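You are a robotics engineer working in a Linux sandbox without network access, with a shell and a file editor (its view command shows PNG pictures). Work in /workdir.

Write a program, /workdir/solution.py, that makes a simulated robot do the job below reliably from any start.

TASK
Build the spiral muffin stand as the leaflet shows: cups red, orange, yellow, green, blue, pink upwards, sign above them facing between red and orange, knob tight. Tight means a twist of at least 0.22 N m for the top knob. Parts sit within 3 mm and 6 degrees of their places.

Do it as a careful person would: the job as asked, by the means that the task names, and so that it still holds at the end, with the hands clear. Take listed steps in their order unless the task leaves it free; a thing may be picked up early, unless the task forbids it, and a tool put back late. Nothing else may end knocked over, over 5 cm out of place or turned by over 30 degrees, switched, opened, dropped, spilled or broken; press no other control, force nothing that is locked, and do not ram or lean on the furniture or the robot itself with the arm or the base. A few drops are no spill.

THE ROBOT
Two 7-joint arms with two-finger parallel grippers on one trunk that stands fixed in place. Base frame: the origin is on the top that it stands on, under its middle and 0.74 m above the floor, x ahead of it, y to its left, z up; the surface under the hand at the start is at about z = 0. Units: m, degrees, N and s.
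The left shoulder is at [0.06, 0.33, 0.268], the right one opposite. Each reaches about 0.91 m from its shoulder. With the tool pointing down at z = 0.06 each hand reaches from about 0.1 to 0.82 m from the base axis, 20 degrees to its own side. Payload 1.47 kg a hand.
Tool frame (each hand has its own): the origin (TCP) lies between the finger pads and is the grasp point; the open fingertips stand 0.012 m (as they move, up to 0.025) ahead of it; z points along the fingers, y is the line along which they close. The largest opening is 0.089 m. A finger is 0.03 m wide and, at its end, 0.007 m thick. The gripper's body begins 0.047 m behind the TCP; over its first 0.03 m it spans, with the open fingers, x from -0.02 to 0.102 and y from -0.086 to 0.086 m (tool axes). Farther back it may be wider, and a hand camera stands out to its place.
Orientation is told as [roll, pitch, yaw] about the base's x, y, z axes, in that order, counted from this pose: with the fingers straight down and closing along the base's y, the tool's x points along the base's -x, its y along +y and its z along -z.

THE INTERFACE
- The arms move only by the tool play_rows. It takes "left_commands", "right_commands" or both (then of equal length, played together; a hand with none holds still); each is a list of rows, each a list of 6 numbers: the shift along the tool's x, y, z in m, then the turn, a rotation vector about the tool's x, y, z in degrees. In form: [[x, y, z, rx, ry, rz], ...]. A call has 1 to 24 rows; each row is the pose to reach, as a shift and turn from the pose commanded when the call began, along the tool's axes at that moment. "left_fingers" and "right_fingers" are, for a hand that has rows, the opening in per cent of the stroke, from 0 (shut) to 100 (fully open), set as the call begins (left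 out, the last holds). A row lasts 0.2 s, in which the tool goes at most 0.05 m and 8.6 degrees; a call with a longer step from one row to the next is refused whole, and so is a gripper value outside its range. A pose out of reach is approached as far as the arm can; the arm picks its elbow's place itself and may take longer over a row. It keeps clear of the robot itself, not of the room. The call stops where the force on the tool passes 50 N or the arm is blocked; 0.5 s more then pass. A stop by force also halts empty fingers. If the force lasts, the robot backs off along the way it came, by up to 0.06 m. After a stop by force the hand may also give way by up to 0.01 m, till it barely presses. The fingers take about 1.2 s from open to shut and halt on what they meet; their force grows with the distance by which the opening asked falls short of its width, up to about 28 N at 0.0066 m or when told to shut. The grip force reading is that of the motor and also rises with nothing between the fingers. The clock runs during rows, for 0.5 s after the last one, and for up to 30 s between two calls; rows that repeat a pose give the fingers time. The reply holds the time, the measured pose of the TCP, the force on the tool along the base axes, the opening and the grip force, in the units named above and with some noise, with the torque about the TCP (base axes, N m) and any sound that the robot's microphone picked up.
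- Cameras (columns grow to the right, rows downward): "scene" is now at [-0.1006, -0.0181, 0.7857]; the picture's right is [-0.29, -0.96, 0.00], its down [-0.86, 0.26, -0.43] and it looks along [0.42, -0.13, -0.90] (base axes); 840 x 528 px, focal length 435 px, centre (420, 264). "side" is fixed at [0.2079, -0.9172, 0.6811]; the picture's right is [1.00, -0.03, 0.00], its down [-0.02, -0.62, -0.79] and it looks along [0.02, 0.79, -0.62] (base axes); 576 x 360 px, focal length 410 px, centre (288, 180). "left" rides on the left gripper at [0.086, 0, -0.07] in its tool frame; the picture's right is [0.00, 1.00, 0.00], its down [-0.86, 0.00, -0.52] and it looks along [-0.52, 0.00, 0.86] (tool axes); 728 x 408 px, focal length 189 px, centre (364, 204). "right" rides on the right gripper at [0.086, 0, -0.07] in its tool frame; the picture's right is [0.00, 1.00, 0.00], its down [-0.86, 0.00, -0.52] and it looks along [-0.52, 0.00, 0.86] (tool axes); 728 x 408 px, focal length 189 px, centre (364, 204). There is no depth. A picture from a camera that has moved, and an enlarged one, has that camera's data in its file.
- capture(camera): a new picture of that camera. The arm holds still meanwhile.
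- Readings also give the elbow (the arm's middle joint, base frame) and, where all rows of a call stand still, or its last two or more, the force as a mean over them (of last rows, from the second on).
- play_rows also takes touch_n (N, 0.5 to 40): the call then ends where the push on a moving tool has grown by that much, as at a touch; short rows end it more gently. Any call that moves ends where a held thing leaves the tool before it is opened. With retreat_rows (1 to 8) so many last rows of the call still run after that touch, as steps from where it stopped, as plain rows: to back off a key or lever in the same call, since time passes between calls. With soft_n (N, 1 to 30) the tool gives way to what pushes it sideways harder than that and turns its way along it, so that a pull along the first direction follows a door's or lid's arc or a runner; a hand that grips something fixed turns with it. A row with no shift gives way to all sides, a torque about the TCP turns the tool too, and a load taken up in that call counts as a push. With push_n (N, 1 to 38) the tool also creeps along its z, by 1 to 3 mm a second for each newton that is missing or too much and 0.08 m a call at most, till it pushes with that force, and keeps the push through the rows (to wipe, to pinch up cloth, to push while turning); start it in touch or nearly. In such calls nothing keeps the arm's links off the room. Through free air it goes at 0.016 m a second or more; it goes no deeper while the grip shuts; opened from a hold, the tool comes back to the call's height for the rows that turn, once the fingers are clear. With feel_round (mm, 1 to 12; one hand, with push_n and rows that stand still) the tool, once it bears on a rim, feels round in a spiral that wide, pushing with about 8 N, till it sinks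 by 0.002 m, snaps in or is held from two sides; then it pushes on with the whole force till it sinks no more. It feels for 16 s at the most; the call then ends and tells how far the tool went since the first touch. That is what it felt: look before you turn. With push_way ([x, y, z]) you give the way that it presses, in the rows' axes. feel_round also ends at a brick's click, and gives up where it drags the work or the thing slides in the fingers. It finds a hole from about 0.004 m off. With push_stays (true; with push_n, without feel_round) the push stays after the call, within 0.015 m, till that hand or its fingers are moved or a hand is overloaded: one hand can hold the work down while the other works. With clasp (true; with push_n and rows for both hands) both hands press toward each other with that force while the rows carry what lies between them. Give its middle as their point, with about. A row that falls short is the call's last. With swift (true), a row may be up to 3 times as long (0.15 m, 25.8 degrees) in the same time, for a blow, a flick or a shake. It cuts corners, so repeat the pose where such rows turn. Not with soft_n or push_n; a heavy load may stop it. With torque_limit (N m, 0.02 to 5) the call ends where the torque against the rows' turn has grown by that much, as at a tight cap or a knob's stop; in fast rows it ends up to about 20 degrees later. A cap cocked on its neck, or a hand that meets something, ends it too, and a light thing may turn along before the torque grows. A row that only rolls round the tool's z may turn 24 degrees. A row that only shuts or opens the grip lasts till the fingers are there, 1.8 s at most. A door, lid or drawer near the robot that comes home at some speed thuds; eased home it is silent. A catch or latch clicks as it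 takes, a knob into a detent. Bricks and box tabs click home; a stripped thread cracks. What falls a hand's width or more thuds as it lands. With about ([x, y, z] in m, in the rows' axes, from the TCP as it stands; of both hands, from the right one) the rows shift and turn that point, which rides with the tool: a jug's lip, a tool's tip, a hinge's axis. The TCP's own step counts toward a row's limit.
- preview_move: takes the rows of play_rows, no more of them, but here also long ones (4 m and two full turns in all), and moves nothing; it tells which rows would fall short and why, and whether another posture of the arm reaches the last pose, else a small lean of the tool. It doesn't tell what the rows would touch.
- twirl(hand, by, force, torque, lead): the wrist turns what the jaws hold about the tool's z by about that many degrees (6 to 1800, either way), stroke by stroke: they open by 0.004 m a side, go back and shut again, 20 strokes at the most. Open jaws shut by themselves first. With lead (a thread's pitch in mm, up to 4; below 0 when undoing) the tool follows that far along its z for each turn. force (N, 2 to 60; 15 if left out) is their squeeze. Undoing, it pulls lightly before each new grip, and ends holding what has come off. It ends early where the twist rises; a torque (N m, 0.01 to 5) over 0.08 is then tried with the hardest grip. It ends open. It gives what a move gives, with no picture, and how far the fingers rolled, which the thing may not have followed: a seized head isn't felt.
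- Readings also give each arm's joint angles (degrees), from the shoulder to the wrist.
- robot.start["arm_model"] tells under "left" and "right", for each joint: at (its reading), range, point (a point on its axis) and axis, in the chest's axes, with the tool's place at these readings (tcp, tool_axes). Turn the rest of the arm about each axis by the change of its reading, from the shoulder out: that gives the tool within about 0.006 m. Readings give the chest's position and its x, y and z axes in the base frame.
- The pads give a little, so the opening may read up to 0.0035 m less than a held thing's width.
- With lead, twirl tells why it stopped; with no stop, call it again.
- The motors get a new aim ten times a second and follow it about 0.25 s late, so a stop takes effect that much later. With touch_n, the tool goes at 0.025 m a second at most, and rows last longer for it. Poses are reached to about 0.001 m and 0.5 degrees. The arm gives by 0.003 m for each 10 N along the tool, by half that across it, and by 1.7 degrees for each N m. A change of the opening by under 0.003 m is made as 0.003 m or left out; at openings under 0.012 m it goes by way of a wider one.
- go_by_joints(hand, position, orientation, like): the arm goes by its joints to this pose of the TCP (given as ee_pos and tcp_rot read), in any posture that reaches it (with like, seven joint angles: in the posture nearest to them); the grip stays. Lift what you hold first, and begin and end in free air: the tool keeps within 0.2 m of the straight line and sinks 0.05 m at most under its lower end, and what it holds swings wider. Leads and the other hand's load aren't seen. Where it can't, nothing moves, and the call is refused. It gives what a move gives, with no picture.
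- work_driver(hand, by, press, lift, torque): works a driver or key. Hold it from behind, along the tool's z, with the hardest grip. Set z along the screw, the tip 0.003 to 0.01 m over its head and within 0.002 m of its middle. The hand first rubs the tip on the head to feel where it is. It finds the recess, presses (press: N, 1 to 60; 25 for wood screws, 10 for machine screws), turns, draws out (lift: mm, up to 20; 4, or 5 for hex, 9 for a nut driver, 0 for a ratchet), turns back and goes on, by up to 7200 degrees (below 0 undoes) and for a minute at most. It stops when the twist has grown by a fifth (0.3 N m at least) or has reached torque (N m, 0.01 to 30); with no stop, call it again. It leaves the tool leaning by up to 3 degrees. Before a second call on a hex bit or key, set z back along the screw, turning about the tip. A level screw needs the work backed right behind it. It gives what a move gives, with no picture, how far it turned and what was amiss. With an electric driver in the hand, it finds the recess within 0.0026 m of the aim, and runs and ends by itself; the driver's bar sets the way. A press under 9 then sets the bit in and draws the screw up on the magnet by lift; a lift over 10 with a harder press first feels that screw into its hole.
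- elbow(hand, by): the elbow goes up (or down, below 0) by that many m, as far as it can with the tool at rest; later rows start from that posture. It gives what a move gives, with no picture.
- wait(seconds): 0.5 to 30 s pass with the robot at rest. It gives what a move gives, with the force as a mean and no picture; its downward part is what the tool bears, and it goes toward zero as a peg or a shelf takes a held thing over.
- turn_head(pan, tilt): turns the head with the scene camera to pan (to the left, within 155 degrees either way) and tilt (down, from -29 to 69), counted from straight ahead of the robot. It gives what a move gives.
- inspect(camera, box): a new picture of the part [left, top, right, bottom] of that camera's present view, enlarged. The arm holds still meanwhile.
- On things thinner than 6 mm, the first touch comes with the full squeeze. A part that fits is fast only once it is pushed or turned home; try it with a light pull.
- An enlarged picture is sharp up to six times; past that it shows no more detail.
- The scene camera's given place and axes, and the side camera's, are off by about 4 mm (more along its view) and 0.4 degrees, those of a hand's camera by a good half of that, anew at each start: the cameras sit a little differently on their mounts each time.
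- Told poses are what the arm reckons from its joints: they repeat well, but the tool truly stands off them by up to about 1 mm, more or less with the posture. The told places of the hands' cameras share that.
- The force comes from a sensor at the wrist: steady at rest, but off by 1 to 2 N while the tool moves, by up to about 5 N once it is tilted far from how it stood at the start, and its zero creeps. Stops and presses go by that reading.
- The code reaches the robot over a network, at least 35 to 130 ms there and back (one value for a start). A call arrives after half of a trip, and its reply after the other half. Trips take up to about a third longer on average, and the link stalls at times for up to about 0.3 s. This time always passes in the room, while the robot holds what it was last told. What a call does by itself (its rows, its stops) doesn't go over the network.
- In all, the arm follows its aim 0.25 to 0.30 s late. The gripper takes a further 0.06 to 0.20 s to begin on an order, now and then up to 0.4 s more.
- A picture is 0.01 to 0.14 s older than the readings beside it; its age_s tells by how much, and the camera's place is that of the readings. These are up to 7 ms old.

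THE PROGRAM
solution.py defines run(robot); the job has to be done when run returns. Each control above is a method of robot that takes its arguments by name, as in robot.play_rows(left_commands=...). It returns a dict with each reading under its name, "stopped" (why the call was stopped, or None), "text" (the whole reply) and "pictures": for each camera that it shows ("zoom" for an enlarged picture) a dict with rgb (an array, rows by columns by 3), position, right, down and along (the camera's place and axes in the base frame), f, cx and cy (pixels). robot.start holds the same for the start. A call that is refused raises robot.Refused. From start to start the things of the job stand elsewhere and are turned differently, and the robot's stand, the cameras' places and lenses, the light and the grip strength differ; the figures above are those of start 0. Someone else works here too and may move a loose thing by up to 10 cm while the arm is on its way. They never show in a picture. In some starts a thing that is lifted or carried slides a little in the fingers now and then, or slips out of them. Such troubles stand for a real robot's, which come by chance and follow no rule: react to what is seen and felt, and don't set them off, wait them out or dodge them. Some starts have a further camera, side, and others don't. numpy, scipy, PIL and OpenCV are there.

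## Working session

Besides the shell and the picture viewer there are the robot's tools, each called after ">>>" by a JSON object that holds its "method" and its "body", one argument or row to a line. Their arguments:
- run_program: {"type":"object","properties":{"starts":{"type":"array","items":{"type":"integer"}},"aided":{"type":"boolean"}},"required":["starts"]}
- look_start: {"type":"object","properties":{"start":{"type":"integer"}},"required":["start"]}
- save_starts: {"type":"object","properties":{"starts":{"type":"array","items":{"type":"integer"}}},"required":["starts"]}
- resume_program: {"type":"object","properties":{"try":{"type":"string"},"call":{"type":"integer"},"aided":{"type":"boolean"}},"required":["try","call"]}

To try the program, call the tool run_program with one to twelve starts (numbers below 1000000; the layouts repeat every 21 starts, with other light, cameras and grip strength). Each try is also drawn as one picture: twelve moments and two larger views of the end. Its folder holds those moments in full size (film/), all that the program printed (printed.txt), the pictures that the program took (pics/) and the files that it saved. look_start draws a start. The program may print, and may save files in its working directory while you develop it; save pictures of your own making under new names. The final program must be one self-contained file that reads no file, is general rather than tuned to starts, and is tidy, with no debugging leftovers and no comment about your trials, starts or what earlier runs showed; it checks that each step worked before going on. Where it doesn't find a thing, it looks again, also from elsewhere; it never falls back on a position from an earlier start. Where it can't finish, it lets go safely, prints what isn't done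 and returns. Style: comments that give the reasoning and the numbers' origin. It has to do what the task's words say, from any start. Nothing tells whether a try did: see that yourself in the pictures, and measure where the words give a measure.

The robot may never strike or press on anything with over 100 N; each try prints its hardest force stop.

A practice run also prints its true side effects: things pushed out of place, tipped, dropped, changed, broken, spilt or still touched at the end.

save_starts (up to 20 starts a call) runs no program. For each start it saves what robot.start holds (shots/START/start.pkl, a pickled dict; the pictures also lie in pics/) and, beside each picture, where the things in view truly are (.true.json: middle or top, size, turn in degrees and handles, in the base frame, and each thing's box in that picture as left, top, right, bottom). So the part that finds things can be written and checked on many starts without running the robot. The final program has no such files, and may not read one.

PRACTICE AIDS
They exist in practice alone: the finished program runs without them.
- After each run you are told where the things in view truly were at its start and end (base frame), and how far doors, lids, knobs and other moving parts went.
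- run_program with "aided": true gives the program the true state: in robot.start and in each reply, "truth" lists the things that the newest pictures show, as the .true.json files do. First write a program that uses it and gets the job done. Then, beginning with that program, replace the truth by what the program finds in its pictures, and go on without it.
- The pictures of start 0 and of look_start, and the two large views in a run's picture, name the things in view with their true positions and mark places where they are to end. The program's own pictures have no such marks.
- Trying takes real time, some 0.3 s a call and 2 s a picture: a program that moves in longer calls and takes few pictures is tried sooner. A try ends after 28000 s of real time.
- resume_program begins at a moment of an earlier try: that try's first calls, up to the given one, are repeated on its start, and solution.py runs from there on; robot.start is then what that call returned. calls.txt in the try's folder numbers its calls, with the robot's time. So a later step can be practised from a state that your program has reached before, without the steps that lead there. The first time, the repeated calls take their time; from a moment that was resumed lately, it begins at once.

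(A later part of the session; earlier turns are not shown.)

```bash
cd /workdir; cat src/d_arm.py src/e_room.py
```

```text
# ---------------------------------------------------------------------------------------------
# The arms: where their links are, and which joint angles reach a pose.
# ---------------------------------------------------------------------------------------------
# Capsules round the right arm's links, from its outline in pictures: the joint that carries each
# (from 0), its two ends from that joint with the arm upright, and its radius, in mm. The thin ones
# fill the rims of the shoulder's flat sides, which pass close to the stand. The left is mirrored.
CAPSULES = [
    (0, (0, 0, -250), (0, 0, 0), 47), (0, (0, 35, 0), (0, 70, 0), 47),
    *((0, (-17, y, z), (17, y, z), 28) for y in (-26, 88) for z in (-17, 17)),
    *((1, (x, 88, 45), (x, 88, 127), 28) for x in (-19, 19)),
    (1, (0, 70, 110), (0, 35, 110), 47), (1, (0, 0, 108), (0, 0, 200), 46),
    (2, (0, 0, -80), (22, 20, -20), 44), (2, (52, 28, 0), (52, -76, 0), 46),
    (3, (0, -82, 0), (-78, -82, 80), 42), (3, (-78, -45, 80), (-78, 0, 78), 45), (3, (-78, 0, 115), (-78, 0, 180), 44),
    (4, (0, 0, -170), (0, 0, -140), 43), (4, (0, -25, -110), (0, -62, -45), 34), (4, (0, -55, 0), (0, 22, 0), 42),
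    (5, (-25, 10, 0), (-76, 0, -3), 42)]


def balls_along(a, b, radius):
    """A capsule as balls, three quarters of their radius apart (metres from millimetres)."""
    count = int(np.ceil(np.linalg.norm(np.subtract(b, a)) / (0.75 * radius))) + 1
    return np.c_[np.linspace(a, b, count), np.full(count, radius)] / 1000


def turns_about(axis, angles):
    """Rotation matrices about one unit axis, for an array of angles."""
    cross = np.cross(np.eye(3), axis)
    angles = np.radians(angles)[..., None, None]
    return np.eye(3) + np.sin(angles) * cross + (1 - np.cos(angles)) * (cross @ cross)


class Arm:
    def __init__(self, model, chest):
        # Turn the told chain back, joint by joint, to the upright arm at which all readings are 0.
        points, axes = np.array(model["point"]) + chest, unit(np.array(model["axis"]))
        tcp, tool = np.array(model["tcp"]) + chest, np.array(model["tool_axes"]).T
        for i, reading in enumerate(model["at"]):
            back = turns_about(axes[i], -reading)
            points[i + 1:] = (points[i + 1:] - points[i]) @ back.T + points[i]
            axes[i + 1:] = axes[i + 1:] @ back.T
            tcp, tool = back @ (tcp - points[i]) + points[i], back @ tool
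        self.shoulder, self.axes, self.tool = points[0], axes.round(), tool.round()
        self.offsets = np.diff(np.r_[points, [tcp]], axis=0) * (1, 0, 1)
        self.low, self.high = np.array(model["range"]).T
        self.hand = self.axes[0, 2]  # +1 for the right arm, -1 for its mirror image
        balls = [balls_along(a, b, radius) * (1, self.hand, 1, 1) for _, a, b, radius in CAPSULES]
        self.links = np.repeat([capsule[0] for capsule in CAPSULES], [len(b) for b in balls])
        self.centres, self.radii = np.concatenate(balls)[:, :3], np.concatenate(balls)[:, 3]

    def frames(self, joints):
        """For rows of joint angles: the poses of the seven links and of the tool."""
        joints = np.atleast_2d(joints)
        frames = np.tile(np.eye(4), (len(joints), 8, 1, 1))
        axes, place = np.eye(3), self.shoulder
        for i in range(7):
            axes = axes @ turns_about(self.axes[i], joints[:, i])
            frames[:, i, :3, :3], frames[:, i, :3, 3] = axes, place
            place = place + axes @ self.offsets[i]
        frames[:, 7, :3, :3], frames[:, 7, :3, 3] = axes @ self.tool, place
        return frames

    def balls(self, frames):
        own = frames[:, self.links]
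        return (own[..., :3, :3] @ self.centres[..., None])[..., 0] + own[..., :3, 3]

    def apart(self, one, other):
        """How far the links lie apart in two postures."""
        return np.linalg.norm(np.subtract(*self.balls(self.frames(np.array([one, other])))), axis=1).max()

    def slack(self, joints):
        """Degrees to the nearest end of a joint's range, a stretched elbow or a straight wrist
        (where the arm loses a direction). The elbow's offsets make it stretched at 23 degrees."""
        ends = np.minimum(joints - self.low, self.high - joints).min(-1)
        return np.minimum(ends, np.minimum(joints[..., 3] - 35, np.abs(joints[..., 5]) + 5))

    def postures(self, tools):
        """Joint angles that reach these tool poses, and the index of the pose for each.

        The spare joint is taken to be the last one. Its angle fixes the wrist point, whose
        distance from the shoulder fixes the elbow's angle; the arm then swivels about the line
        between them until the forearm is square to the wrist's axis (two ways)."""
        index, last, way = (grid.ravel() for grid in np.meshgrid(
            np.arange(len(tools)), np.arange(-165, 166, 5.0), (-1, 1), indexing="ij"))
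        flange = tools[index, :3, :3] @ self.tool.T
        wrist = flange @ turns_about(self.axes[6], -last)
        line = tools[index, :3, 3] - flange @ self.offsets[6] - wrist @ self.offsets[5] - self.shoulder
        upper, fore = self.offsets[:3].sum(0), self.offsets[3:5].sum(0)
        cosine = ((line ** 2).sum(1) - upper @ upper - fore @ fore) / (2 * np.hypot(*upper[::2]) * np.hypot(*fore[::2]))
        elbow = np.degrees(np.arccos(cosine.clip(-1, 1)) + np.arctan2(*upper[::2]) - np.arctan2(*fore[::2]))
        bend = turns_about(self.axes[3], elbow)
        own = unit(upper + bend @ fore)
        own = np.stack([own, np.broadcast_to(self.axes[3], own.shape), np.cross(own, self.axes[3])], 2)
        forearm = (bend[:, None, :, 2] @ own)[:, 0]
        line, hinge = unit(line), wrist[:, :, 1]
        along = (line * hinge).sum(1)
        swivel = -forearm[:, 0] * along / (forearm[:, 2] * np.sqrt(1 - along ** 2) + 1e-12)
        first = unit(hinge - along[:, None] * line)
        third = swivel[:, None] * first + (way * np.sqrt((1 - swivel ** 2).clip(0)))[:, None] * np.cross(line, first)
        found = (np.abs(cosine) < 1) & (np.abs(swivel) < 1)
        top = (np.stack([line, np.cross(third, line), third], 2) @ own.transpose(0, 2, 1))[found]
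        rest = (top @ bend[found]).transpose(0, 2, 1) @ wrist[found]
        joints = np.degrees(np.c_[
            np.arctan2(top[:, 1, 2], top[:, 0, 2]), np.arccos(top[:, 2, 2].clip(-1, 1)),
            np.arctan2(top[:, 2, 1], -top[:, 2, 0]), np.radians(elbow[found]),
            np.arctan2(-rest[:, 0, 1], rest[:, 1, 1]), np.arctan2(-rest[:, 2, 0], rest[:, 2, 2])])
        joints = np.c_[joints * (self.hand, 1, self.hand, 1, self.hand, 1), last[found]]
        # The upper arm lies the same with the shoulder turned half round and bent the other way.
        joints = np.r_[joints, wrap(joints * (1, -1, 1, 1, 1, 1, 1) + (180, 0, 180, 0, 0, 0, 0))]
        return joints, np.tile(index[found], 2)

    def follow(self, joints, tools):
        """The joint angles after rows to these nearby poses: the arm takes the least joint motion.
        A pose that is missed by 2 mm or more gives angles out of every range."""
        for _ in range(4):
            frames = self.frames(joints)
            axes = (frames[:, :7, :3, :3] @ self.axes[..., None])[..., 0]
            levers = frames[:, 7:, :3, 3] - frames[:, :7, :3, 3]
            rates = np.concatenate([np.cross(axes, levers), axes], 2)
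            twist = Rotation.from_matrix(tools[:, :3, :3] @ frames[:, 7, :3, :3].transpose(0, 2, 1))
            miss = np.c_[tools[:, :3, 3] - frames[:, 7, :3, 3], twist.as_rotvec()]
            step = rates @ np.linalg.solve(rates.transpose(0, 2, 1) @ rates + 1e-5 * np.eye(6), miss[..., None])
            joints = joints + np.degrees(step[..., 0]).clip(-20, 20)
        return np.where(np.abs(miss).max(1, keepdims=True) < 0.002, joints, 360.0)


# ---------------------------------------------------------------------------------------------
# The room: the robot keeps clear of itself only, so every move is checked here first.
# ---------------------------------------------------------------------------------------------
FAR = 0.04  # wider gaps are all the same to the planner
CELL, CORNER, CELLS = 0.01, np.array([-0.4, -1.2, 0.0]), (140, 240, 46)  # the map of clutter
BENT = 6  # with a straighter shoulder a pose does not tell its first and third joint apart
TALLEST = 0.35  # the leaflet, 0.3 m high, is the tallest thing on the table


def gap_to(points, solids):
    """Distance to solids: upright cylinders (middle, radius, half height), padded by a sixth number."""
    offset = points - solids[..., :3]
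    side = np.hypot(offset[..., 0], offset[..., 1]) - solids[..., 3]
    rise = np.abs(offset[..., 2]) - solids[..., 4]
    return np.hypot(side.clip(0), rise.clip(0)) + np.maximum(side, rise).clip(None, 0) - solids[..., 5]


def as_solids(centres, radii):
    return np.concatenate([centres, np.broadcast_to(np.c_[0 * radii, 0 * radii, radii], centres.shape)], -1)


def least_gap(centres, radii, solids):
    """For each row of balls, the least gap to the solids (one set for all rows, or one each)."""
    solids = np.broadcast_to(solids, (len(centres),) + solids.shape[-2:])
    middle = centres.mean(1, keepdims=True)
    spread = (np.linalg.norm(centres - middle, axis=2) + radii).max(1, keepdims=True)
    rows, near = np.nonzero(gap_to(middle, solids) < spread + FAR)
    gaps = np.full(len(centres), FAR)
    for at in range(0, len(rows), 4000):
        row, solid = rows[at:at + 4000], near[at:at + 4000]
        np.minimum.at(gaps, row, (gap_to(centres[row], solids[row, solid, None]) - radii).min(1))
    return gaps


def carry(poses, points):
    """Points (one set, or one for each pose) carried by each of the poses."""
    return points @ poses[:, :3, :3].transpose(0, 2, 1) + poses[:, None, :3, 3]


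# The trunk as pictures show it: the mast, the head, the pedestal and the plate on it.
TRUNK = np.r_[balls_along((0, 0, 120), (-170, 0, 750), 30), balls_along((-180, 0, 790), (-110, 0, 790), 60)]
TRUNK = np.r_[as_solids(TRUNK[:, :3], TRUNK[:, 3]), [(0, 0, 0.05, 0.052, 0.05, 0)],
              [(x, 0, 0.105, 0.03, 0.018, 0) for x in np.linspace(-0.08, 0.055, 8)]]
SHY = np.array([0, 0, 0, 0, 0, 0.018])  # the robot halts a hand 20 to 27 mm from a column or the other arm


class Room:
    def __init__(self, rig):
        self.rig, self.arms = rig, rig.arms
        self.parts = []  # all that is known to stand on the table or on the stand
        self.rests = {hand: rig.joints(hand) for hand in HANDS}  # each arm's posture while the other moves
        self.barred = {hand: [] for hand in HANDS}  # tool poses that the robot turned out not to reach
        self.random = np.random.default_rng(0)
        plinths = [(*arm.shoulder[:2], 0.006, 0.063, 0.006, 0) for arm in self.arms.values()]
        sockets = [(arm.shoulder[0] - 0.065, arm.shoulder[1], 0.03, 0.03, 0.03, 0) for arm in self.arms.values()]
        self.trunk = np.r_[TRUNK, plinths, sockets]
        self.set_clutter(np.zeros(CELLS[:2]))

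    def now(self):
        """The room with the arms where they stand, in place of where they rest."""
        room = copy.copy(self)
        room.rests = {hand: self.rig.joints(hand) for hand in HANDS}
        return room

    def set_clutter(self, heights):
        """Takes the heights of all that is no part of the job: tins, leaflet, walls."""
        self.heights = heights
        free = (np.arange(CELLS[2]) + 0.5) * CELL > heights[..., None]
        self.clutter = np.ones(CELLS) if free.all() else (ndimage.distance_transform_edt(free) - 0.5) * CELL

    def clutter_gap(self, centres, radii):
        cells = np.moveaxis((centres - CORNER) / CELL - 0.5, -1, 0)
        return (ndimage.map_coordinates(self.clutter, cells, order=1, mode="nearest") - radii).min(-1)

    def solids(self, spared=()):
        return np.concatenate([np.empty((0, 6))] + [part.solids() for part in self.parts if part not in spared])

    def body(self, hand, joints):
        """That arm's links and its open hand, as solids."""
        arm, balls = self.arms[hand], hand_balls(STROKE)
        frames = arm.frames(joints)
        return as_solids(arm.balls(frames)[0], arm.radii), as_solids(apply(frames[0, 7], balls[:, :3]), balls[:, 3])

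    def others(self, hand):
        """The robot without that arm. Aloft, where the arms only swing, the robot keeps 12 mm further off."""
        solids = np.r_[self.trunk, np.concatenate(self.body(OTHER[hand], self.rests[OTHER[hand]])) + SHY]
        solids[solids[:, 2] > 0.38, 5] += 0.012
        return solids

    def hand_gaps(self, hand, tools, opening, load, spared=(), rise=0.0):
        """Gaps of the hand and its load (points in the tool frame) to the room and to the rest of
        the robot, on the whole way straight up by rise."""
        sweep = np.array([0, 0, -rise / 2, 0, rise / 2, 0])
        solids, others = self.solids(spared) + sweep, self.others(hand) + sweep
        balls = hand_balls(opening)
        centres, radii = carry(tools, balls[:, :3]), balls[:, 3]
        room = np.minimum(least_gap(centres, radii, solids), self.clutter_gap(centres, radii))
        if load is not None:
            # A part may pass closer than the hand may: the kit leaves it little more room itself.
            points, column = carry(tools, load), np.r_[self.arms[hand].shoulder[:2], 0.15, 0.047, 0.16, 0]
            gap = least_gap(points, 0.0, np.r_[solids, others, [column + sweep]])
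            room = np.minimum(room, np.minimum(gap, self.clutter_gap(points, 0.0)) + 0.005)
        return room, least_gap(centres, radii, others)

    def link_gaps(self, hand, joints, opening, load=None):
        """Gaps of the arm's links to the room and to the robot, the arm's own hand included."""
        arm, solids, others = self.arms[hand], self.solids(), self.others(hand)
        frames = arm.frames(joints)
        centres = arm.balls(frames)
        swings = (arm.links > 0) | (arm.centres[:, 1] != 0)  # all but the column
        links = as_solids(centres, arm.radii)
        own = links + SHY * (~swings | (arm.links < 2) & (np.abs(arm.centres[:, 1]) > 0.05))[:, None]
        room = np.minimum(self.clutter_gap(centres[:, swings], arm.radii[swings]),
                          (centres[:, swings, 2] - arm.radii[swings]).min(1))
        robot = np.full(len(frames), FAR)
        for numbers, behind in (((0,), -1), ((1,), -1), ((2, 3), 0), ((4, 5), 1)):
            group = swings & np.isin(arm.links, numbers)
            balls = centres[:, group], arm.radii[group]
            gap = least_gap(*balls, solids)
            if numbers == (0,):  # the shoulder keeps to one circle, so 12 mm are as good as 30 elsewhere
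                gap = np.maximum(gap, 10 * gap - 0.09)
            room = np.minimum(room, gap)
            robot = np.minimum(robot, least_gap(*balls, others))
            robot = np.minimum(robot, least_gap(*balls, own[:, arm.links <= behind]))
        balls = hand_balls(opening)
        off_wrist = own[:, (arm.links < 4) | (arm.centres[:, 2] < -0.09)]
        robot = np.minimum(robot, least_gap(carry(frames[:, 7], balls[:, :3]), balls[:, 3], off_wrist))
        if load is not None:
            room = np.minimum(room, least_gap(carry(frames[:, 7], load), 0.0, links[:, swings & (arm.links < 4)]))
        return room, robot

    def posture_costs(self, hand, joints, opening, load=None):
        """Low for roomy postures, endless for those under the margins. The links keep 12 mm from
        the room, since the arm's posture is foreseen only to a degree or two."""
        room, robot = self.link_gaps(hand, joints, opening, load)
        slack = self.arms[hand].slack(joints)
        costs = 3 * np.exp(-room / 0.012) + 2 * np.exp(-robot / 0.012) + 2 * np.exp(-slack.clip(0) / 12)
        costs += 0.1 * ((joints[:, [0, 2, 4]] / (120, 90, 60)) ** 2).sum(1)  # an untwisted arm is preferred
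        return np.where((room > 0.012) & (robot > 0.004) & (slack > 8), costs, np.inf)

    def visits(self, hand, goals, rise, opening, loads=None, spared=()):
        """For each tool pose: the cost of coming straight down to it from rise above, and the
        joint angles to begin with. The hand may touch the spared parts."""
        arm = self.arms[hand]
        room, robot = self.hand_gaps(hand, goals, opening, loads, spared, rise)
        overhung = np.minimum(*self.hand_gaps(hand, goals, opening, loads, spared, rise + 0.12)) < 0  # hard to get at
        hand_costs = 3 * np.exp(-room / 0.008) + 2 * np.exp(-robot / 0.012) + 0.7 * overhung
        for pose in self.barred[hand]:
            robot[alike(goals, pose, 0.02)] = 0
        fits = np.flatnonzero((room > 0.004) & (robot > 0.004))
        best, entries = np.full(len(goals), np.inf), np.zeros((len(goals), 7))
        joints, index = arm.postures(goals[fits])
        usable = (arm.slack(joints) > 8) & (joints[:, 5] > 0) & (np.abs(joints[:, 0]) < 150)
        joints, index = joints[usable], fits[index[usable]]
        if not len(index):
            return best, entries
        costs = self.posture_costs(hand, joints, opening)
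        order = np.lexsort((costs, index))
        rank = np.arange(len(order)) - np.searchsorted(index[order], index[order])
        keep = order[np.isin(rank, (0, 1, 3, 6)) & np.isfinite(costs[order])]  # a few unlike ones for each goal
        joints, index, costs = joints[keep], index[keep], costs[keep]
        for height in np.linspace(0, rise, int(np.ceil(rise / 0.045)) + 1)[1:] if len(keep) else ():
            joints = arm.follow(joints, goals[index] + pose_of((0, 0, height)) - np.eye(4))
            costs = np.maximum(costs, self.posture_costs(hand, joints, opening, None if loads is None else loads[index]))
        costs += 2 * np.exp(-(joints[:, 1] / (1.5 * BENT)) ** 2) + np.where(np.abs(joints[:, 1]) < BENT / 2, np.inf, 0)
        for i in np.argsort(-costs):
            best[index[i]], entries[index[i]] = costs[i] + hand_costs[index[i]], joints[i]
        return best, entries

    def descends(self, hand, goal, opening, load=None):
        """Whether the links stay clear of the room and the load as the arm goes straight to the goal from where it stands."""
        joints, arm = self.rig.joints(hand)[None], self.arms[hand]
        for place in np.linspace(self.rig.tool(hand)[:3, 3], goal[:3, 3], 11)[1:]:
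            joints = arm.follow(joints, pose_of(place, goal[:3, :3])[None])
            if arm.slack(joints)[0] < 0 or self.link_gaps(hand, joints, opening, load)[0][0] < 0.005:
                return False
        return True

    def route(self, hand, start, goal, opening, load=None, berth=0.01):
        """Joint angles between which the arm can go straight, from the start to the goal; or None."""
        arm = self.arms[hand]
        levers = np.array([1.0, 1.0, 0.7, 0.7, 0.4, 0.5, 0.25])  # how far each joint swings the hand

        def gaps(joints):
            tools = arm.frames(joints)[:, 7]
            room, robot = np.minimum(self.hand_gaps(hand, tools, opening, load), self.link_gaps(hand, joints, opening, load))
            lowest = carry(tools, hand_balls(opening)[:, :3] if load is None else load)[..., 2].min(1)
            return np.c_[np.minimum(room, lowest - 0.015), robot, -0.04 * tools[:, 2, 2]]

        ends = np.array([start, goal])
        at_ends = gaps(ends) - 0.002

        def free(joints):
            """30 mm from the room and berth from the robot, with the fingers pointing downwards;
            near an end that has less, the margin grows from there."""
            away = np.linalg.norm((joints[:, None] - ends) * levers, axis=2)
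            margins = (at_ends + 0.0003 * away[..., None]).min(1).clip(None, (0.03, berth, 0.012))
            return (gaps(joints) > margins).all(1) & (np.minimum(joints - arm.low, arm.high - joints) > 0).all(1)

        def passable(a, b):
            """Coarsely first, as most ways fail; then at every 1.5 degrees."""
            way = np.linspace(a, b, int(np.linalg.norm((b - a) * levers) / 1.5) + 3)
            return free(way[4::8]).all() and free(way).all() if len(way) > 16 else free(way).all()

        def grow(tree):
            """Adds branches to a tree of ways: short moves of the tool, mostly upwards, with some
            change of posture, each as far as it is free."""
            stems = [tree[i] for i in (len(tree) * self.random.random(12) ** 0.5).astype(int)]
            roots = np.array([stem[-1] for stem in stems])
            tools = arm.frames(roots)[:, 7]
            tools[:, :3, 3] += self.random.normal((0, 0, 0.05), (0.05, 0.05, 0.03), (12, 3))
            aims = arm.follow(roots + self.random.normal(0, 10, roots.shape), tools)
            aims = np.where(aims < 360, aims, roots + self.random.normal(0, 20, roots.shape))
            ways = np.linspace(roots, roots + (aims - roots).clip(-30, 30), 21, axis=1)
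            reached = np.cumprod(free(ways.reshape(-1, 7)).reshape(12, -1), axis=1).sum(1) - 1
            return [stem + [way[last]] for stem, way, last in zip(stems, ways, reached) if last > 6 and abs(way[last, 1]) > BENT]

        # Two trees of ways grow from the ends till a straight way joins them; then corners are cut.
        trees, new = ([[start]], [[goal]]), [[start]]
        for side in itertools.islice(itertools.cycle((0, 1)), 60):
            for branch in new:
                nearest = min(trees[1 - side], key=lambda other: np.linalg.norm((other[-1] - branch[-1]) * levers))
                if passable(branch[-1], nearest[-1]):
                    way, cut = (branch + nearest[::-1])[::1 - 2 * side], [0]
                    while cut[-1] < len(way) - 1:
                        further = range(len(way) - 1, cut[-1] + 1, -1)
                        cut.append(next((i for i in further if passable(way[cut[-1]], way[i])), cut[-1] + 1))
                    return np.array(way)[cut]
            new = grow(trees[1 - side])
            trees[1 - side].extend(new)
        return None
```

```bash
cd /workdir; cat src/f_view.py src/f_yfind.py src/g_rig.py
```

```text
# ---------------------------------------------------------------------------------------------
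# Pictures. Colours count as logarithms (lightness, red over green, yellow over blue) and against
# the table's wood, so that neither a camera's brightness nor its cast matters.
# ---------------------------------------------------------------------------------------------
MIX = np.float32([[1 / 3, 1 / 3, 1 / 3], [1, -1, 0], [0.5, 0.5, -1]])
TINTS = [  # medians of each material, some also under glare; brass counts as yellow
    ("wood", 0, 0, 0), ("cream", 0.55, -0.18, -0.29), ("grey", 0, -0.26, -0.39), ("black", -0.65, -0.27, -0.38),
    ("yellow", -0.1, 0.01, 0.55), ("yellow", -0.6, 0.17, 0.6), ("orange", -0.3, 0.36, 0.62),
    ("red", -0.2, 0.58, 0.04), ("red", 0, 0.36, -0.08), ("pink", 0.1, 0.28, -0.32),
    ("green", -0.3, -0.62, -0.15), ("green", 0, -0.47, -0.22), ("blue", 0, -0.45, -0.85)]
TINT_WEIGHTS = np.float32([0.35, 1.6, 1.0])  # shade changes lightness most, and red over green least


def sample(image, pixels):
    """The image at a two-dimensional array of pixel positions."""
    return cv2.remap(image, pixels.astype(np.float32), None, cv2.INTER_LINEAR, borderMode=cv2.BORDER_REPLICATE)


class View:
    def __init__(self, picture, camera, mount=np.zeros(6), wood=None):
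        self.camera, self.rgb = camera, picture["rgb"]
        self.smooth = cv2.GaussianBlur(self.rgb.astype(np.float32) + 10, (0, 0), 1.2)
        self.colours = cv2.transform(np.log(self.smooth), MIX)
        self.size = np.array(self.rgb.shape[1::-1])
        self.f, self.centre = picture["f"], np.array([picture["cx"], picture["cy"]]) - 0.5
        axes = np.c_[picture["right"], picture["down"], picture["along"]]
        self.told = pose_of(picture["position"], Rotation.from_matrix(axes).as_matrix())
        self.pose = self.told @ nudge(mount)
        self.blockers, self.balls = [], np.empty((0, 6))  # shapes with their poses; the robot's links
        self.tool, self.fields, self.sightings = None, {}, {}
        self.wood = self.find_wood() if wood is None else wood

    def from_tool(self):
        """A hand's view in its tool's frame, in which the fingers and their load stand still."""
        own = copy.copy(self)
        own.pose, own.balls = inverse(self.tool) @ self.pose, self.balls[:0]
        own.blockers = [(shape, inverse(self.tool) @ pose) for shape, pose in self.blockers]
        return own

    def pixels(self, local):
        return self.centre + self.f * local[..., :2] / np.maximum(local[..., 2:], 1e-4)

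    def project(self, points):
        return self.pixels(apply(inverse(self.pose), points))

    def scale(self, point):
        """Pixels to a metre at that point."""
        return self.f / max(apply(inverse(self.pose), point)[2], 0.02)

    def sees(self, points, blockers=()):
        pixels, eye = self.project(points), self.pose[:3, 3]
        seen = ((pixels > 3) & (pixels < self.size - 4)).all(1)
        for shape, pose in [*self.blockers, *blockers]:
            seen[seen] = ~shape.hides(apply(inverse(pose), points[seen]), apply(inverse(pose), eye))
        if len(self.balls):
            sight, centres = points[seen] - eye, self.balls[:, :3] - eye
            along, length = unit(sight) @ centres.T, np.linalg.norm(sight, axis=1, keepdims=True)
            crossed = (centres ** 2).sum(1) - along ** 2 < self.balls[:, 5] ** 2
            seen[seen] = ~(crossed & (along > 0) & (along < length)).any(1)
        return seen

    def edges(self, shape, pose):
        """The shape's edge points in view (own frame), their pixels, and the edges' normals there."""
        points, tangents = shape.edges(apply(inverse(pose), self.pose[:3, 3]))
        seen = self.sees(apply(pose, points))
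        points, tangents = points[seen], tangents[seen]
        pixels = self.project(apply(pose, points))
        along = unit(self.project(apply(pose, points + 1e-4 * tangents)) - pixels)
        return points, pixels, along[:, ::-1] * (-1, 1)

    def match(self, pixels, normals, reach):
        """Along each normal, within reach: the offset to the likeliest edge, and its steepness."""
        steps = np.arange(-reach - 2, reach + 3.0)
        across, aside = pixels[:, None] + steps[:, None] * normals[:, None], (normals[:, ::-1] * (2, -2))[:, None]
        profile = sum(sample(self.smooth, across + side * aside) for side in (-1, 0, 1))
        profile = profile / profile.mean(1, keepdims=True) @ MIX.T  # a logarithm would draw edges to their dark side
        slope = np.linalg.norm(profile[:, 2:] - profile[:, :-2], axis=2) / 2
        before, here, after, steps = slope[:, :-2], slope[:, 1:-1], slope[:, 2:], steps[2:-2]
        worth = np.sqrt(here * (here >= before) * (here > after)) * np.exp(-0.7 * (steps / reach) ** 2)
        best = np.arange(len(worth)), worth.argmax(1)
        top = 0.5 * (before - after)[best] / np.minimum((before - 2 * here + after)[best], -1e-9)
        return steps[best[1]] + top.clip(-0.5, 0.5), here[best] * (worth[best] > 0)

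    def field(self, shrink):
        """The picture's edges at a smaller size: for each pixel the cosine and sine of twice their
        direction, fading for slopes under 0.04 a pixel, which the wood's grain stays below."""
        if shrink not in self.fields:
            small = cv2.GaussianBlur(self.colours, (0, 0), 0.8 * shrink - 0.7)[::shrink, ::shrink]
            down, right = np.gradient(small, axis=(0, 1))
            twice = np.dstack([(right ** 2 - down ** 2).sum(2), 2 * (right * down).sum(2)])
            self.fields[shrink] = twice / ((right ** 2 + down ** 2).sum(2, keepdims=True) + 0.04 ** 2)
        return self.fields[shrink]

    def find_wood(self):
        """The colour of the table's middle, from what is brownish there."""
        grid = np.mgrid[0.1:0.5:0.01, -0.6:0.6:0.01, 0:1].reshape(3, -1).T
        colours = sample(self.colours, self.project(grid[self.sees(grid)])[None])[0]
        return np.median(colours[(np.abs(colours[:, 1:] - (0.21, 0.42)) < (0.14, 0.25)).all(1)], 0)

    def tints(self):
        """Each pixel's material. The wood's sheen and shade are followed across the picture."""
        known = np.float32([tint[1:] for tint in TINTS])
        colours = self.colours - self.wood
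        for _ in range(2):
            bare = np.exp(-(((colours * TINT_WEIGHTS)[::8, ::8] / 0.14) ** 2).sum(2, keepdims=True))
            drift = cv2.GaussianBlur(np.dstack([colours[::8, ::8] * bare, bare]), (0, 0), 5)
            colours = colours - cv2.resize(drift[..., :3] / (drift[..., 3:] + 0.03), tuple(self.size))
        nearest = (colours @ (known * TINT_WEIGHTS ** 2).T - ((known * TINT_WEIGHTS) ** 2).sum(1) / 2).argmax(2)
        return nearest.astype(np.uint8)

    def painted(self, paints, points):
        """For each point: 1 where the picture shows one of these materials."""
        table = np.float32([tint[0] in paints for tint in TINTS])
        pixels = self.project(points).round().astype(int)
        inside = ((pixels >= 0) & (pixels < self.size)).all(-1)
        columns, rows = np.moveaxis(pixels.clip(0, self.size - 1), -1, 0)
        return table[self.tints[rows, columns]] * inside

    def shows(self, part):
        """The share of the part that is in view."""
        return self.sees(apply(part.pose, part.kind.shape.points[::5])).mean()


def search(view, shape, poses, reach, step, plane=np.eye(3)[:2]):
    """Shifts each pose within reach along the plane's two axes. Gives the one at which the
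    shape's edges lie best on the picture's, after its score, which runs up to 1."""
    shrink = int(max(1, round(view.scale(poses[0][:3, 3]) * step / 1.5)))
    field = view.field(shrink)
    steps = np.linspace(-reach, reach, 2 * int(reach / step) + 1)
    shifts = np.array(list(itertools.product(steps, steps)))
    shifts = np.unique(shifts[np.hypot(*shifts.T) < reach + step] @ plane, axis=0)
    best = 0.0, poses[0]
    for pose in poses:
        points, _, normals = view.edges(shape, pose)
        if len(points) >= 20:
            keep = np.linspace(0, len(points) - 1, min(len(points), 200)).astype(int)
            (cos, sin), pixels = normals[keep].T, view.project(apply(pose, points[keep]) + shifts[:, None])
            scores = (sample(field, pixels / shrink) * np.c_[cos ** 2 - sin ** 2, 2 * cos * sin]).sum(2).mean(1)
            best = max(best, (scores.max(), shifted(pose, shifts[scores.argmax()])), key=lambda pair: pair[0])
    return best


def refine(views, shape, pose, play, reach=0.002, mount_play=np.zeros(6)):
    """Fits a shape to the edges in the views. play tells how far its shift and turn may be off
    (0 keeps one as it is), mount_play the same for the camera's mount. Gives the pose and the
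    change of the mount."""
    play, change = np.r_[play, mount_play], np.zeros(12)
    free = np.flatnonzero(play)

    def relative(view, change):
        return inverse(view.pose @ nudge(change[6:])) @ pose @ nudge(change[:6])

    for narrowing in (1, 1, 0.6, 0.35, 0.2, 0.1, 0.1):
        normal, pull = np.eye(len(free)), -change[free] / play[free]
        for view in views:
            points, pixels, normals = view.edges(shape, view.pose @ relative(view, change))
            if not len(points):
                continue
            window = max(3, int(narrowing * reach * view.scale(apply(pose, points.mean(0)))))
            offsets, slopes = view.match(pixels, normals, window)
            moved = [view.pixels(apply(relative(view, change + 0.01 * play * (np.arange(12) == i)), points)) for i in free]
            rates = 100 * ((np.array(moved) - pixels) * normals).sum(2).T
            # Faint and far-off edges count little. Neighbours along an edge err together, so
            # each counts as good to 3 pixels only.
            weights = slopes ** 2 / (slopes ** 2 + 0.03 ** 2) / (1 + (offsets / (0.35 * window)) ** 2) / 3 ** 2
            normal += rates.T @ (weights[:, None] * rates)
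            pull += rates.T @ (weights * offsets)
        change[free] += play[free] * np.linalg.solve(normal, pull)
    return pose @ nudge(change[:6]), change[6:]


def support(view, shape, pose):
    """The share of a shape's edges that the picture has too, within 0.2 mm or two pixels. A true
    fit gets 0.5 to 1; bare wood gives about 0.15."""
    points, pixels, normals = view.edges(shape, pose)
    if len(points) < 10:
        return 0.0
    window = max(3, int(0.0003 * view.scale(apply(pose, points.mean(0)))))
    offsets, slopes = view.match(pixels, normals, window)
    return np.mean((slopes > 0.015) & (np.abs(offsets) < 0.6 * window))


def fit_held(view, shape, frame, keyed):
    """Fits a load in the tool's frame; frame is where it was gripped, with z upwards. Between the
    pads it can pivot and slide. One picture tells neither 3 degrees nor the distance well, so a
    slide is believed only if it is larger, and one that is not straight down if it fits much better."""
    play = np.array([0.0005, 0.0008, 0.0005, 0.1, 0.3, 0.3 * keyed])
    pose = refine([view], shape, frame, play)[0]
    fits = [(support(view, shape, pose), pose)]
    pivots = [frame @ pose_of(axes=turn("y", angle)) for angle in range(-32, 33, 2)]
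    for reach, plane, doubt in ((0.012, (0, 1), 0.06), (0.008, (1, 1), 0.2)):
        pose = search(view, shape, pivots, reach, 0.0006, (frame[:3, :3:2] * plane).T)[1]
        pose = refine([view], shape, pose, play * (1, 1, 1, 1, 1 + 10 * doubt, 1))[0]
        shift, angle = distance(frame, pose)
        if shift > 0.0025 or angle > 3.5:
            fits.append((support(view, shape, pose) - doubt, pose))
    return max(fits, key=lambda fit: fit[0])


def on_table(kind, shift, angle):
    """The play of a thing that stands flat."""
    return np.array([shift, shift, 0, 0, 0, angle if kind.period else 0])


def paints_of(name):
    """The materials that a thing shows. Glare makes dark things look paler, and brass mirrors the red tin."""
    special = {"foot": ("grey", "cream", "black"), "arm": ("cream",), "sign": ("black", "grey")}
    return special.get(name, (name.split()[0],) if name.split()[0] in COLOURS else ("yellow", "orange", "red"))


RING = heading(np.arange(0, 360, 30.0))


@functools.cache
def probes_of(kind):
    """Points on a kind's top, or inside a fallen one, and points on the table 9 mm outside it."""
    tops = np.concatenate([RING * 0.7 * r + (x, y, h) for x, y, r, h in kind.bulk]) / 1000
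    if kind.fallen:
        tops = apply(kind.fallen.pose, probes_of(kind.fallen.kind)[0] * (1, 1, 0.6))
    margin = np.concatenate([RING * (r + 9) + (x, y, 0) for x, y, r, _ in kind.bulk]) / 1000
    return tops, margin[gap_to(margin[:, None], Part("", kind, np.eye(4)).solids()).min(1) > 0.007]


def likeness(view, part):
    """How well a view bears out a part on the table: its edges lie on the picture's, it has its
    colour, and bare table lies round it. True parts score 0.6 to 0.95."""
    kind, pose, (tops, margin) = part.kind, part.pose, probes_of(part.kind)
    margin = apply(pose, margin[~kind.shape.hides(margin, apply(inverse(pose), view.pose[:3, 3]))])
    bare = view.painted(["wood"], margin[view.sees(margin)])
    shares = view.painted(paints_of(part.name), apply(pose, tops)).mean(), bare.sum() / (len(bare) + 1), view.shows(part)
    score = search(view, kind.shape, [pose], 0, 0.0015)[0] * np.prod(np.minimum(1, np.divide(shares, (0.6, 0.65, 0.8))))
    if kind in (THICK, THIN, KNOB, ARM):
        # A hole, a third darker than its rim or more, tells a collar from the knob and a hub from a peg.
        middle, rim = (np.median(sample(view.colours, view.project(apply(pose, RING * r + kind.height * UP))[None])[0, :, 0])
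                       for r in (0.003, 0.0115))
        score *= 1 if (rim - middle > 0.2) == (kind is not KNOB) else 0.5
    return score


def spot(view, name, kind):
    """All on the table that might be the named thing, as (score, part). Patches of its colour
    propose places, and its edges settle them."""
    paints, cell, found = paints_of(name), 0.003, []
    radius, (tops, margin) = kind.bulk[0][2] / 1000, probes_of(kind)
    grid = np.moveaxis(np.mgrid[-0.1:0.8:cell, -0.95:0.95:cell, 0:1], 0, -1)[:, :, 0]
    patch = np.float32(ndimage.binary_fill_holes(view.painted(paints, grid + 0.7 * kind.height * UP)))
    patch = cv2.GaussianBlur(patch, (0, 0), 0.6 * radius / cell)
    around = cv2.GaussianBlur(view.painted(["wood"], grid), (0, 0), (radius + 0.015) / cell)
    seeds = grid[(patch == ndimage.maximum_filter(patch, int(radius / cell))) & (patch > 0.3) & (around > 0.25)]
    turns = np.arange(0, kind.period or 1, 6.0 if kind.period > 60 else 20.0)
    for seed in seeds[view.sees(seeds + kind.height * UP)]:
        poses = np.array([upright(*seed, yaw) for yaw in turns])
        shares = view.painted(paints, carry(poses, tops)).mean(1) * view.painted(["wood"], carry(poses, margin)).mean(1)
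        if shares.max() > 0.2:
            score, pose = search(view, kind.shape, poses[shares > shares.max() - 0.2], 0.008 + 0.3 * radius, 0.0015)
            if score > 0.25:
                part = Part(name, kind, refine([view], kind.shape, pose, on_table(kind, 0.005, 10), 0.004)[0])
                found.append((likeness(view, part), part))
    return found


def take_stock(views, names, upset=()):
    """Finds the named things (a name may repeat) on the table; those not seen are left out. The
    upset ones may have fallen over. All views that show a place vote on it, and the likeliest
    thing takes it."""
    ranked, found, names = [], [], list(names)
    sought = [(name, KIT[name]) for name in sorted(set(names))]
    sought += [(name, fallen) for name, kind in sought if name in upset for fallen in FALLEN.get(kind, ())]
    for thing in sought:
        for view in views:
            if thing not in view.sightings:
                view.sightings[thing] = spot(view, *thing)
        sightings = [view.sightings[thing] for view in views]
        for score, part in itertools.chain(*sightings):
            votes = [max([vote for vote, other in seen if apart(other.pose, part.pose) < 0.015], default=0)
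                     for view, seen in zip(views, sightings) if view.shows(part) > 0.8]
            ranked.append((np.mean(votes + [score]), part))
    for score, part in sorted(ranked, key=lambda pair: -pair[0]):
        overlaps = any(gap_to(part.solids()[:, None, :3], other.solids()).min() < 0.002 for other in found)
        if score > 0.45 and part.name in names and not overlaps:
            found.append(part)
            names.remove(part.name)
    return found


def map_clutter(views, parts):
    """The heights of what is not known by its shape: wherever no view shows bare table, something
    as tall as the leaflet may stand. A wall runs right behind the table; at its ends the arms may
    overhang it by 0.2 m."""
    grid = np.moveaxis(np.mgrid[:CELLS[0], :CELLS[1], :1], 0, -1)[:, :, 0] * CELL + CORNER + (CELL / 2, CELL / 2, 0)
    bare, seen = np.zeros((2,) + CELLS[:2], bool)
    large = [(part.kind.shape, part.pose) for part in parts if part.kind in (TIN, FOOT)]
    for view in views:
        shown = view.sees(grid.reshape(-1, 3), large).reshape(seen.shape)
        bare |= ndimage.binary_opening(shown & (view.painted(["wood"], grid) > 0), np.ones((2, 2)))
        seen |= shown
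    for part in parts:
        bare |= gap_to(grid[:, :, None], part.solids()).min(2) < 0.015
    x, y = grid[:, 0, 0], grid[0, :, 1]
    along = y[bare[(x > 0) & (x < 0.5)].sum(0) > 15]  # the table: rows and columns with 0.15 m of wood
    depth = x[bare[:, (y > along[0]) & (y < along[-1])].sum(1) > 15][-1]
    on_it = (x > 0)[:, None] & (y > along[0] + 0.03) & (y < along[-1] - 0.03)
    covered = ndimage.binary_opening(seen & ~bare & on_it, np.ones((5, 5)))
    heights = TALLEST * ndimage.binary_closing(covered, np.ones((7, 7)))  # some print looks like wood
    heights[x > depth] = heights[:, (y < along[0] - 0.2) | (y > along[-1] + 0.2)] = np.inf
    return heights


# ---------------------------------------------------------------------------------------------
# The robot's controls and readings, in terms of poses.
# ---------------------------------------------------------------------------------------------
STRAY = 0.025  # the links may lie this far from where they were planned: swings leave them 30 mm


class Trouble(Exception):
    """A step did not work out; it may be tried again in another way."""


class NoWay(Trouble):
    """The robot would not make a move, or no free way was found for it. Nothing was touched."""


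class Rig:
    def __init__(self, robot):
        self.robot, self.state = robot, dict(robot.start)
        chest = np.array(robot.start["chest position"])
        self.arms = {hand: Arm(robot.start["arm_model"][hand], chest) for hand in HANDS}
        self.lenses = {camera: View(picture, camera) for camera, picture in robot.start["pictures"].items()}
        self.eyes = {hand: inverse(self.tool(hand)) @ self.lenses[hand].told for hand in HANDS}
        self.mounts = {camera: np.zeros(6) for camera in self.lenses}  # errors of the told places

    def call(self, control, **arguments):
        """Gives the reason why the call was stopped, or None."""
        try:
            self.state.update({"stopped": None, **getattr(self.robot, control)(**arguments)})
        except self.robot.Refused as refusal:
            raise NoWay(f"{control} was refused: {refusal}") from None
        return self.state["stopped"]

    def tool(self, hand):
        return pose_of(self.state[hand + "_ee_pos"], turn("xyz", self.state[hand + "_tcp_rot"]) @ TOOL_DOWN)

    def joints(self, hand):
        return np.array(self.state[hand + "_joint angles"])

    def width(self, hand):
        return self.state[hand + "_width"]

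    def opening(self, hand):
        return round(self.width(hand), 3)

    def force(self, hand):
        return np.array(self.state[hand + "_wrist_force"])

    def rows(self, hand, target, step):
        """A straight line of rows. They count from the commanded pose; reckoning them from the
        measured one takes out the arm's steady error."""
        change = change_of(inverse(self.tool(hand)) @ target)
        count = int(np.ceil(max(np.linalg.norm(change[:3]) / step, np.linalg.norm(change[3:]) / 6, 1e-6)))
        return np.linspace(0, change, min(count, 23) + 1)[1:].tolist()

    def glide(self, hand, target, step=0.025, **options):
        rows = self.rows(hand, target, step)
        return self.call("play_rows", **{hand + "_commands": rows + rows[-1:]}, **options)

    def reaches(self, hand, target):
        self.call("preview_move", **{hand + "_commands": self.rows(hand, target, 0.025)})
        return "fall short" not in self.state["text"]

    def jaws(self, hand, opening):
        self.call("play_rows", **{hand + "_commands": [[0.0] * 6], hand + "_fingers": min(100.0, 100 * opening / STROKE)})

    def swing(self, hand, start, goal):
        """Goes straight in joint angles, in pieces so short that the tool's way is nearly straight
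        too; a piece that the robot refuses is halved. Tells whether the arm took up the postures
        that were asked."""
        tools, span = self.arms[hand].frames(np.linspace(start, goal, 3))[:, 7], np.abs(goal - start).max()
        if np.linalg.norm(tools[1, :3, 3] - tools[::2, :3, 3].mean(0)) < 0.04 and span < 75:
            angles = Rotation.from_matrix(tools[2, :3, :3] @ TOOL_DOWN).as_euler("xyz", degrees=True)
            try:
                stop = self.call("go_by_joints", hand=hand, position=tools[2, :3, 3].tolist(),
                                 orientation=angles.tolist(), like=goal.tolist())
            except NoWay:
                trace("   REFUSED swing", hand, start.round(), goal.round())
                if span < 15:
                    return False
            else:
                trace_swing(hand, goal, self.joints(hand))
                if stop:
                    raise Trouble(f"the {hand} arm was stopped on its way: {stop}")
                return self.arms[hand].apart(self.joints(hand), goal) < STRAY
        middle = max((start + share * (goal - start) for share in (0.5, 0.42, 0.58, 0.35, 0.65)),
                     key=lambda joints: min(abs(joints[1]), BENT))
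        return self.swing(hand, start, middle) and self.swing(hand, middle, goal)

    def photo(self, camera, points=None, margin=0.0):
        """A new picture; a hand's can be enlarged till it just shows these points with a margin."""
        lens = self.lenses[camera]
        if points is None:
            self.call("capture", camera=camera)
            return View(self.state["pictures"][camera], camera, self.mounts[camera], lens.wood)
        local = apply(inverse(self.tool(camera) @ self.eyes[camera]), np.atleast_2d(points))
        # Things look larger towards the edge of a wide picture; detail ends at six times.
        border = margin * lens.f * np.linalg.norm(local, axis=1, keepdims=True) / local[:, 2:] ** 2
        low, high = (lens.pixels(local) - border).min(0), (lens.pixels(local) + border).max(0)
        half = np.clip(max((high - low) / lens.size), 1 / 6, 1) * lens.size / 2
        middle = ((low + high) / 2).clip(half, lens.size - half)
        self.call("inspect", camera=camera, box=np.r_[middle - half, middle + half].round().astype(int).tolist())
        return View(self.state["pictures"]["zoom"], camera, self.mounts[camera], lens.wood)
```

```bash
cd /workdir; cat src/h_eyes.py
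```

```text
# ---------------------------------------------------------------------------------------------
# Getting about and looking: one arm moves at a time, while the other rests out of the way.
# ---------------------------------------------------------------------------------------------
class Scout:
    def __init__(self, robot):
        self.rig = Rig(robot)
        self.room = Room(self.rig)
        self.stand = []  # the foot, its post, and what has been put on it
        self.calibrated = set()  # the hands that have measured the stand where it now stands
        self.upset = set()  # the names of parts that may have fallen over
        self.wide_views = []
        self.watched = None  # the arms' joint angles at the last look at the stand

    def look(self, camera, points=None, margin=0.0, blockers=()):
        """A picture that knows what the robot and these parts hide."""
        view = self.rig.photo(camera, points, margin)
        balls = [self.room.trunk]
        for hand in HANDS:
            links, own = self.room.body(hand, self.rig.joints(hand))
            balls += [links] if hand == camera else [links, own]
        balls = np.concatenate(balls)
        view.balls = balls[gap_to(view.pose[:3, 3], balls) > 0.02]
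        view.blockers = [(part.kind.shape, part.pose) for part in blockers]
        if camera in HANDS:
            view.tool = self.rig.tool(camera)
            view.blockers.append((hand_shape(self.rig.opening(camera)), view.tool))
        return view

    def move_stand(self, pose):
        change = pose @ inverse(self.stand[0].pose)
        for part in self.stand:
            part.pose = change @ part.pose

    def find_stand(self, view):
        """Looks for the stand within 0.125 m of its place: it may be moved by 0.1 m, and the head's
        camera is good to about 12 mm. No other large round thing can stand as near. The stand
        scores 0.4 to 0.6, and other things under 0.3 if half of it is in view."""
        foot, unhindered = self.stand[0], copy.copy(view)
        shape, unhindered.balls, unhindered.blockers = Group(self.stand, foot.pose), view.balls[:0], []
        here = search(view, shape, [foot.pose], 0.012, 0.002)[0]
        pose = search(unhindered, shape, [foot.pose], 0.125, 0.003)[1]
        there, pose = search(view, shape, [pose], 0.004, 0.002)
        shown = len(view.edges(shape, pose)[0]) / max(len(unhindered.edges(shape, pose)[0]), 1)
        trace_watch(view, shape, foot.pose, pose, here, there, shown)
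        if there > max(0.35, here + 0.15) and shown > 0.5 and apart(pose, foot.pose) > 0.012:
            self.move_stand(pose)
            self.calibrated.clear()
            raise Trouble("the stand has been moved")

    def watch_stand(self):
        """The stand is the one tall thing that someone may move, so the head looks for it before
        and after each swing of an arm."""
        joints = np.r_[self.rig.joints("left"), self.rig.joints("right")]
        if self.watched is None or np.abs(joints - self.watched).max() > 1:
            self.watched = joints
            self.find_stand(self.look("scene"))

    def travel(self, hand, joints, load=None):
        self.watch_stand()
        self.rest(OTHER[hand])
        self.follow_route(hand, joints, load)
        self.watch_stand()

    def follow_route(self, hand, joints, load=None):
        """Where the robot refuses a swing, or takes up another posture than was asked, the way is
        planned anew from there with a wider berth. At the goal any posture will do."""
        rig, berth, goal = self.rig, 0.01, self.rig.arms[hand].frames(joints)[0, 7]
        for _ in range(6):
            route = self.room.now().route(hand, rig.joints(hand), joints, rig.opening(hand), load, berth)
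            trace("route", hand, None if route is None else route.round().astype(int).tolist())
            if route is not None:
                if all(rig.swing(hand, *ends) for ends in zip(route, route[1:])) or alike(rig.tool(hand), goal, 0.005):
                    return
                berth += 0.005
        raise NoWay(f"the {hand} arm found no free way")

    def rest(self, hand):
        if not alike(self.rig.tool(hand), self.rig.arms[hand].frames(self.room.rests[hand])[0, 7], 0.02):
            self.follow_route(hand, self.room.rests[hand])

    def choose_rests(self, shunned=None):
        """Each arm rests folded upright, swivelled as far as it can from the middle and the stand,
        or with its shoulder as far as it can from the shunned part."""
        self.room.rests = dict(self.room.rests)
        for hand, arm in self.rig.arms.items():
            joints = np.array([(swivel, -20, 0, 55, 0, 145, 0) for swivel in np.arange(-150.0, 151, 15)])
            frames = arm.frames(joints)
            balls = arm.balls(frames)[:, arm.links > 0, :2]
            space = np.minimum(np.linalg.norm(balls - self.stand[0].pose[:2, 3], axis=2), np.abs(balls[..., 1]) + 0.1).min(1)
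            if shunned:
                space = 0.3 * space + np.linalg.norm(balls - shunned.pose[:2, 3], axis=2).min(1)
            clear = np.minimum(self.room.hand_gaps(hand, frames[:, 7], STROKE, None)[0],
                               self.room.link_gaps(hand, joints, STROKE)[0])
            sector = np.cumsum(clear < 0.03)  # it can't swivel past something that is in its way
            space += sector == sector[np.abs(joints[:, 0] - self.rig.joints(hand)[0]).argmin()]
            space += 100 * clear.clip(None, 0.03) - np.abs(joints[:, 0]) / 10000
            self.room.rests[hand] = joints[space.argmax()]

    def place_camera(self, hand, eyes, axes):
        """Brings the hand's camera to whichever of these places, each with its tool axes, is easiest."""
        tools = np.array([pose_of(eye - turned @ self.rig.eyes[hand][:3, 3], turned) for eye, turned in zip(eyes, axes)])
        costs, entries = self.room.visits(hand, tools, 0.0, self.rig.opening(hand))
        costs += np.abs(entries - self.rig.joints(hand)).sum(1) / 1000
        for best in np.argsort(costs)[:min(3, np.isfinite(costs).sum())]:
            with contextlib.suppress(NoWay):
                self.travel(hand, entries[best])
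                return True
        return False

    def first_look(self):
        """Finds the foot and all that is tall before the arms swing anywhere. The hands start above
        the post's height; they go higher still and tip their cameras towards the far side. While
        something is missing, the head and the hands turn to either side and look again."""
        rig, (pan, tilt), names = self.rig, self.rig.state["head pan, tilt"], ["foot", "red tin", "green tin"]
        for aside in (0, 25, -25):
            for hand in HANDS:
                x, y, z = rig.tool(hand)[:3, 3]
                rig.glide(hand, pose_of((min(x, 0.36), y, max(z, 0.42)), tool_axes(aside, -20)))
            if aside:
                rig.call("turn_head", pan=pan + aside, tilt=tilt)
            self.wide_views += [self.look(camera) for camera in (*HANDS, "scene")]
            found = take_stock(self.wide_views, names)
            if len(found) == len(names):
                break
        if aside:
            rig.call("turn_head", pan=pan, tilt=tilt)
        for foot in (part for part in found if part.kind is FOOT):
            self.stand = [foot, Part("post", POST, foot.pose)]
        if not self.stand:
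            raise Trouble("the foot is not to be seen")
        self.room.parts = found + self.stand[1:]
        self.room.set_clutter(map_clutter(self.wide_views, found))

    def calibrate(self, hand):
        """Looks at the post from three sides, from above and from close by. Only the right mount of
        the camera makes the views agree: the near tip tells its shift, and the far foot its turn."""
        foot, far, near = self.stand[0], [], []
        towards = np.degrees(np.arctan2(*(foot.pose[:2, 3] - self.rig.arms[hand].shoulder[:2])[::-1]))
        for side in (-100, 0, 100):
            ways = towards + side + np.array([0, -15, 15, -30, 30, -45, 45])
            for views, tilt, eye, (height, radius) in ((far, 0, (0.09, 0.39), (0.17, 0.085)), (near, 30, (0.11, 0.34), (0.22, 0.03))):
                axes = [tool_axes(way, tilt) for way in ways]
                if self.place_camera(hand, foot.pose[:3, 3] - eye[0] * heading(ways) + eye[1] * UP, axes):
                    if not far + near:  # an arm may have hidden it from the head
                        self.find_stand(self.look(hand))
                    views.append(self.look(hand, foot.pose[:3, 3] + height * UP, radius))
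        if len(far) < 2:
            raise Trouble(f"the {hand} camera can't get round the post")
        pose, stand, upper = foot.pose, Group(self.stand, foot.pose), Group(self.stand[1:], foot.pose)
        mount_play = np.array([0.002, 0.002, 0.003, 0.2, 0.2, 0.2])  # as the robot's data tell
        for views, shape, reach in ((far, FOOT.shape, 0.012), (far, stand, 0.003), (far + near, stand, 0.003), (far + near, stand, 0.0015)):
            pose, change = refine(views, shape, pose, on_table(POST, 0.01, 5), reach, mount_play)
            for view in far + near:
                view.pose = view.pose @ nudge(change)
            if shape is FOOT.shape:
                turns = [pose @ upright(0, 0, 0, angle) for angle in range(-30, 30, 3)]
                pose = max(turns, key=lambda turned: sum(search(view, upper, [turned], 0.003, 0.0007)[0] for view in far + near))
        supports = [support(view, stand, pose) for view in views]
        trace("calibrate", hand, pose, np.array(supports), change_of(inverse(far[0].told) @ far[0].pose))
        trace_fit("calibrate", views, stand, pose)
        if np.median(supports) < 0.5:
            raise Trouble("the views of the post do not agree")
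        self.rig.mounts[hand] = change_of(inverse(far[0].told) @ far[0].pose)
        self.move_stand(pose)
        self.calibrated.add(hand)

    def survey(self, names):
        """Finds the named parts from half a metre up: over both halves of the table, and from
        further places for as long as one is missing."""
        tins = [part for part in self.room.parts if part.kind is TIN]
        middle = np.mean([tin.pose[1, 3] for tin in tins]) if len(tins) == 2 else 0.0
        places = [(0.27, 0.22), (0.27, -0.22), (0.1, -0.45), (0.1, 0.45), (0.1, 0.15), (0.1, -0.15),
                  (0.45, -0.2), (0.45, 0.2), (0.3, 0.5), (0.3, -0.5)]
        axes = [tool_axes(yaw, -15) for yaw in (0, 20, -20, 160, 180, 200)]
        views, found, mapping = [], [], len(self.stand) == 2
        for count in range(len(places)):
            # A missing part is likeliest to be near where it was last seen.
            lost = [part.pose[:2, 3] - (0, middle) for part in self.room.parts if part.name in names and part not in self.stand
                    and all(other.name != part.name or apart(other.pose, part.pose) > 0.02 for other in found)]
            if lost and count >= 2:
                places.sort(key=lambda place: np.linalg.norm(np.subtract(lost, place), axis=1).min())
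            x, y = places.pop(0)
            eye = np.array([x, middle + y, 0.52])
            hand = HANDS[int((y if count < 2 else eye[1]) < 0)]
            if hand not in self.calibrated:
                self.calibrate(hand)
            if self.place_camera(hand, [eye] * len(axes), axes):
                views.append(self.look(hand, eye * (1, 1, 0), 0.29, self.stand[1:]))
                if mapping and count < 2:
                    self.wide_views.append(self.look(hand))
            if count:
                found = take_stock(views, names, self.upset)
                if len(found) == len(names):
                    break
        else:
            self.upset |= {name for name in names if names.count(name) > sum(part.name == name for part in found)}
            found = take_stock(views, names, self.upset)
        self.room.parts = tins + self.stand + found
        trace_stock(found, names, views)
        if mapping:
            self.room.set_clutter(map_clutter(self.wide_views, self.room.parts))
```

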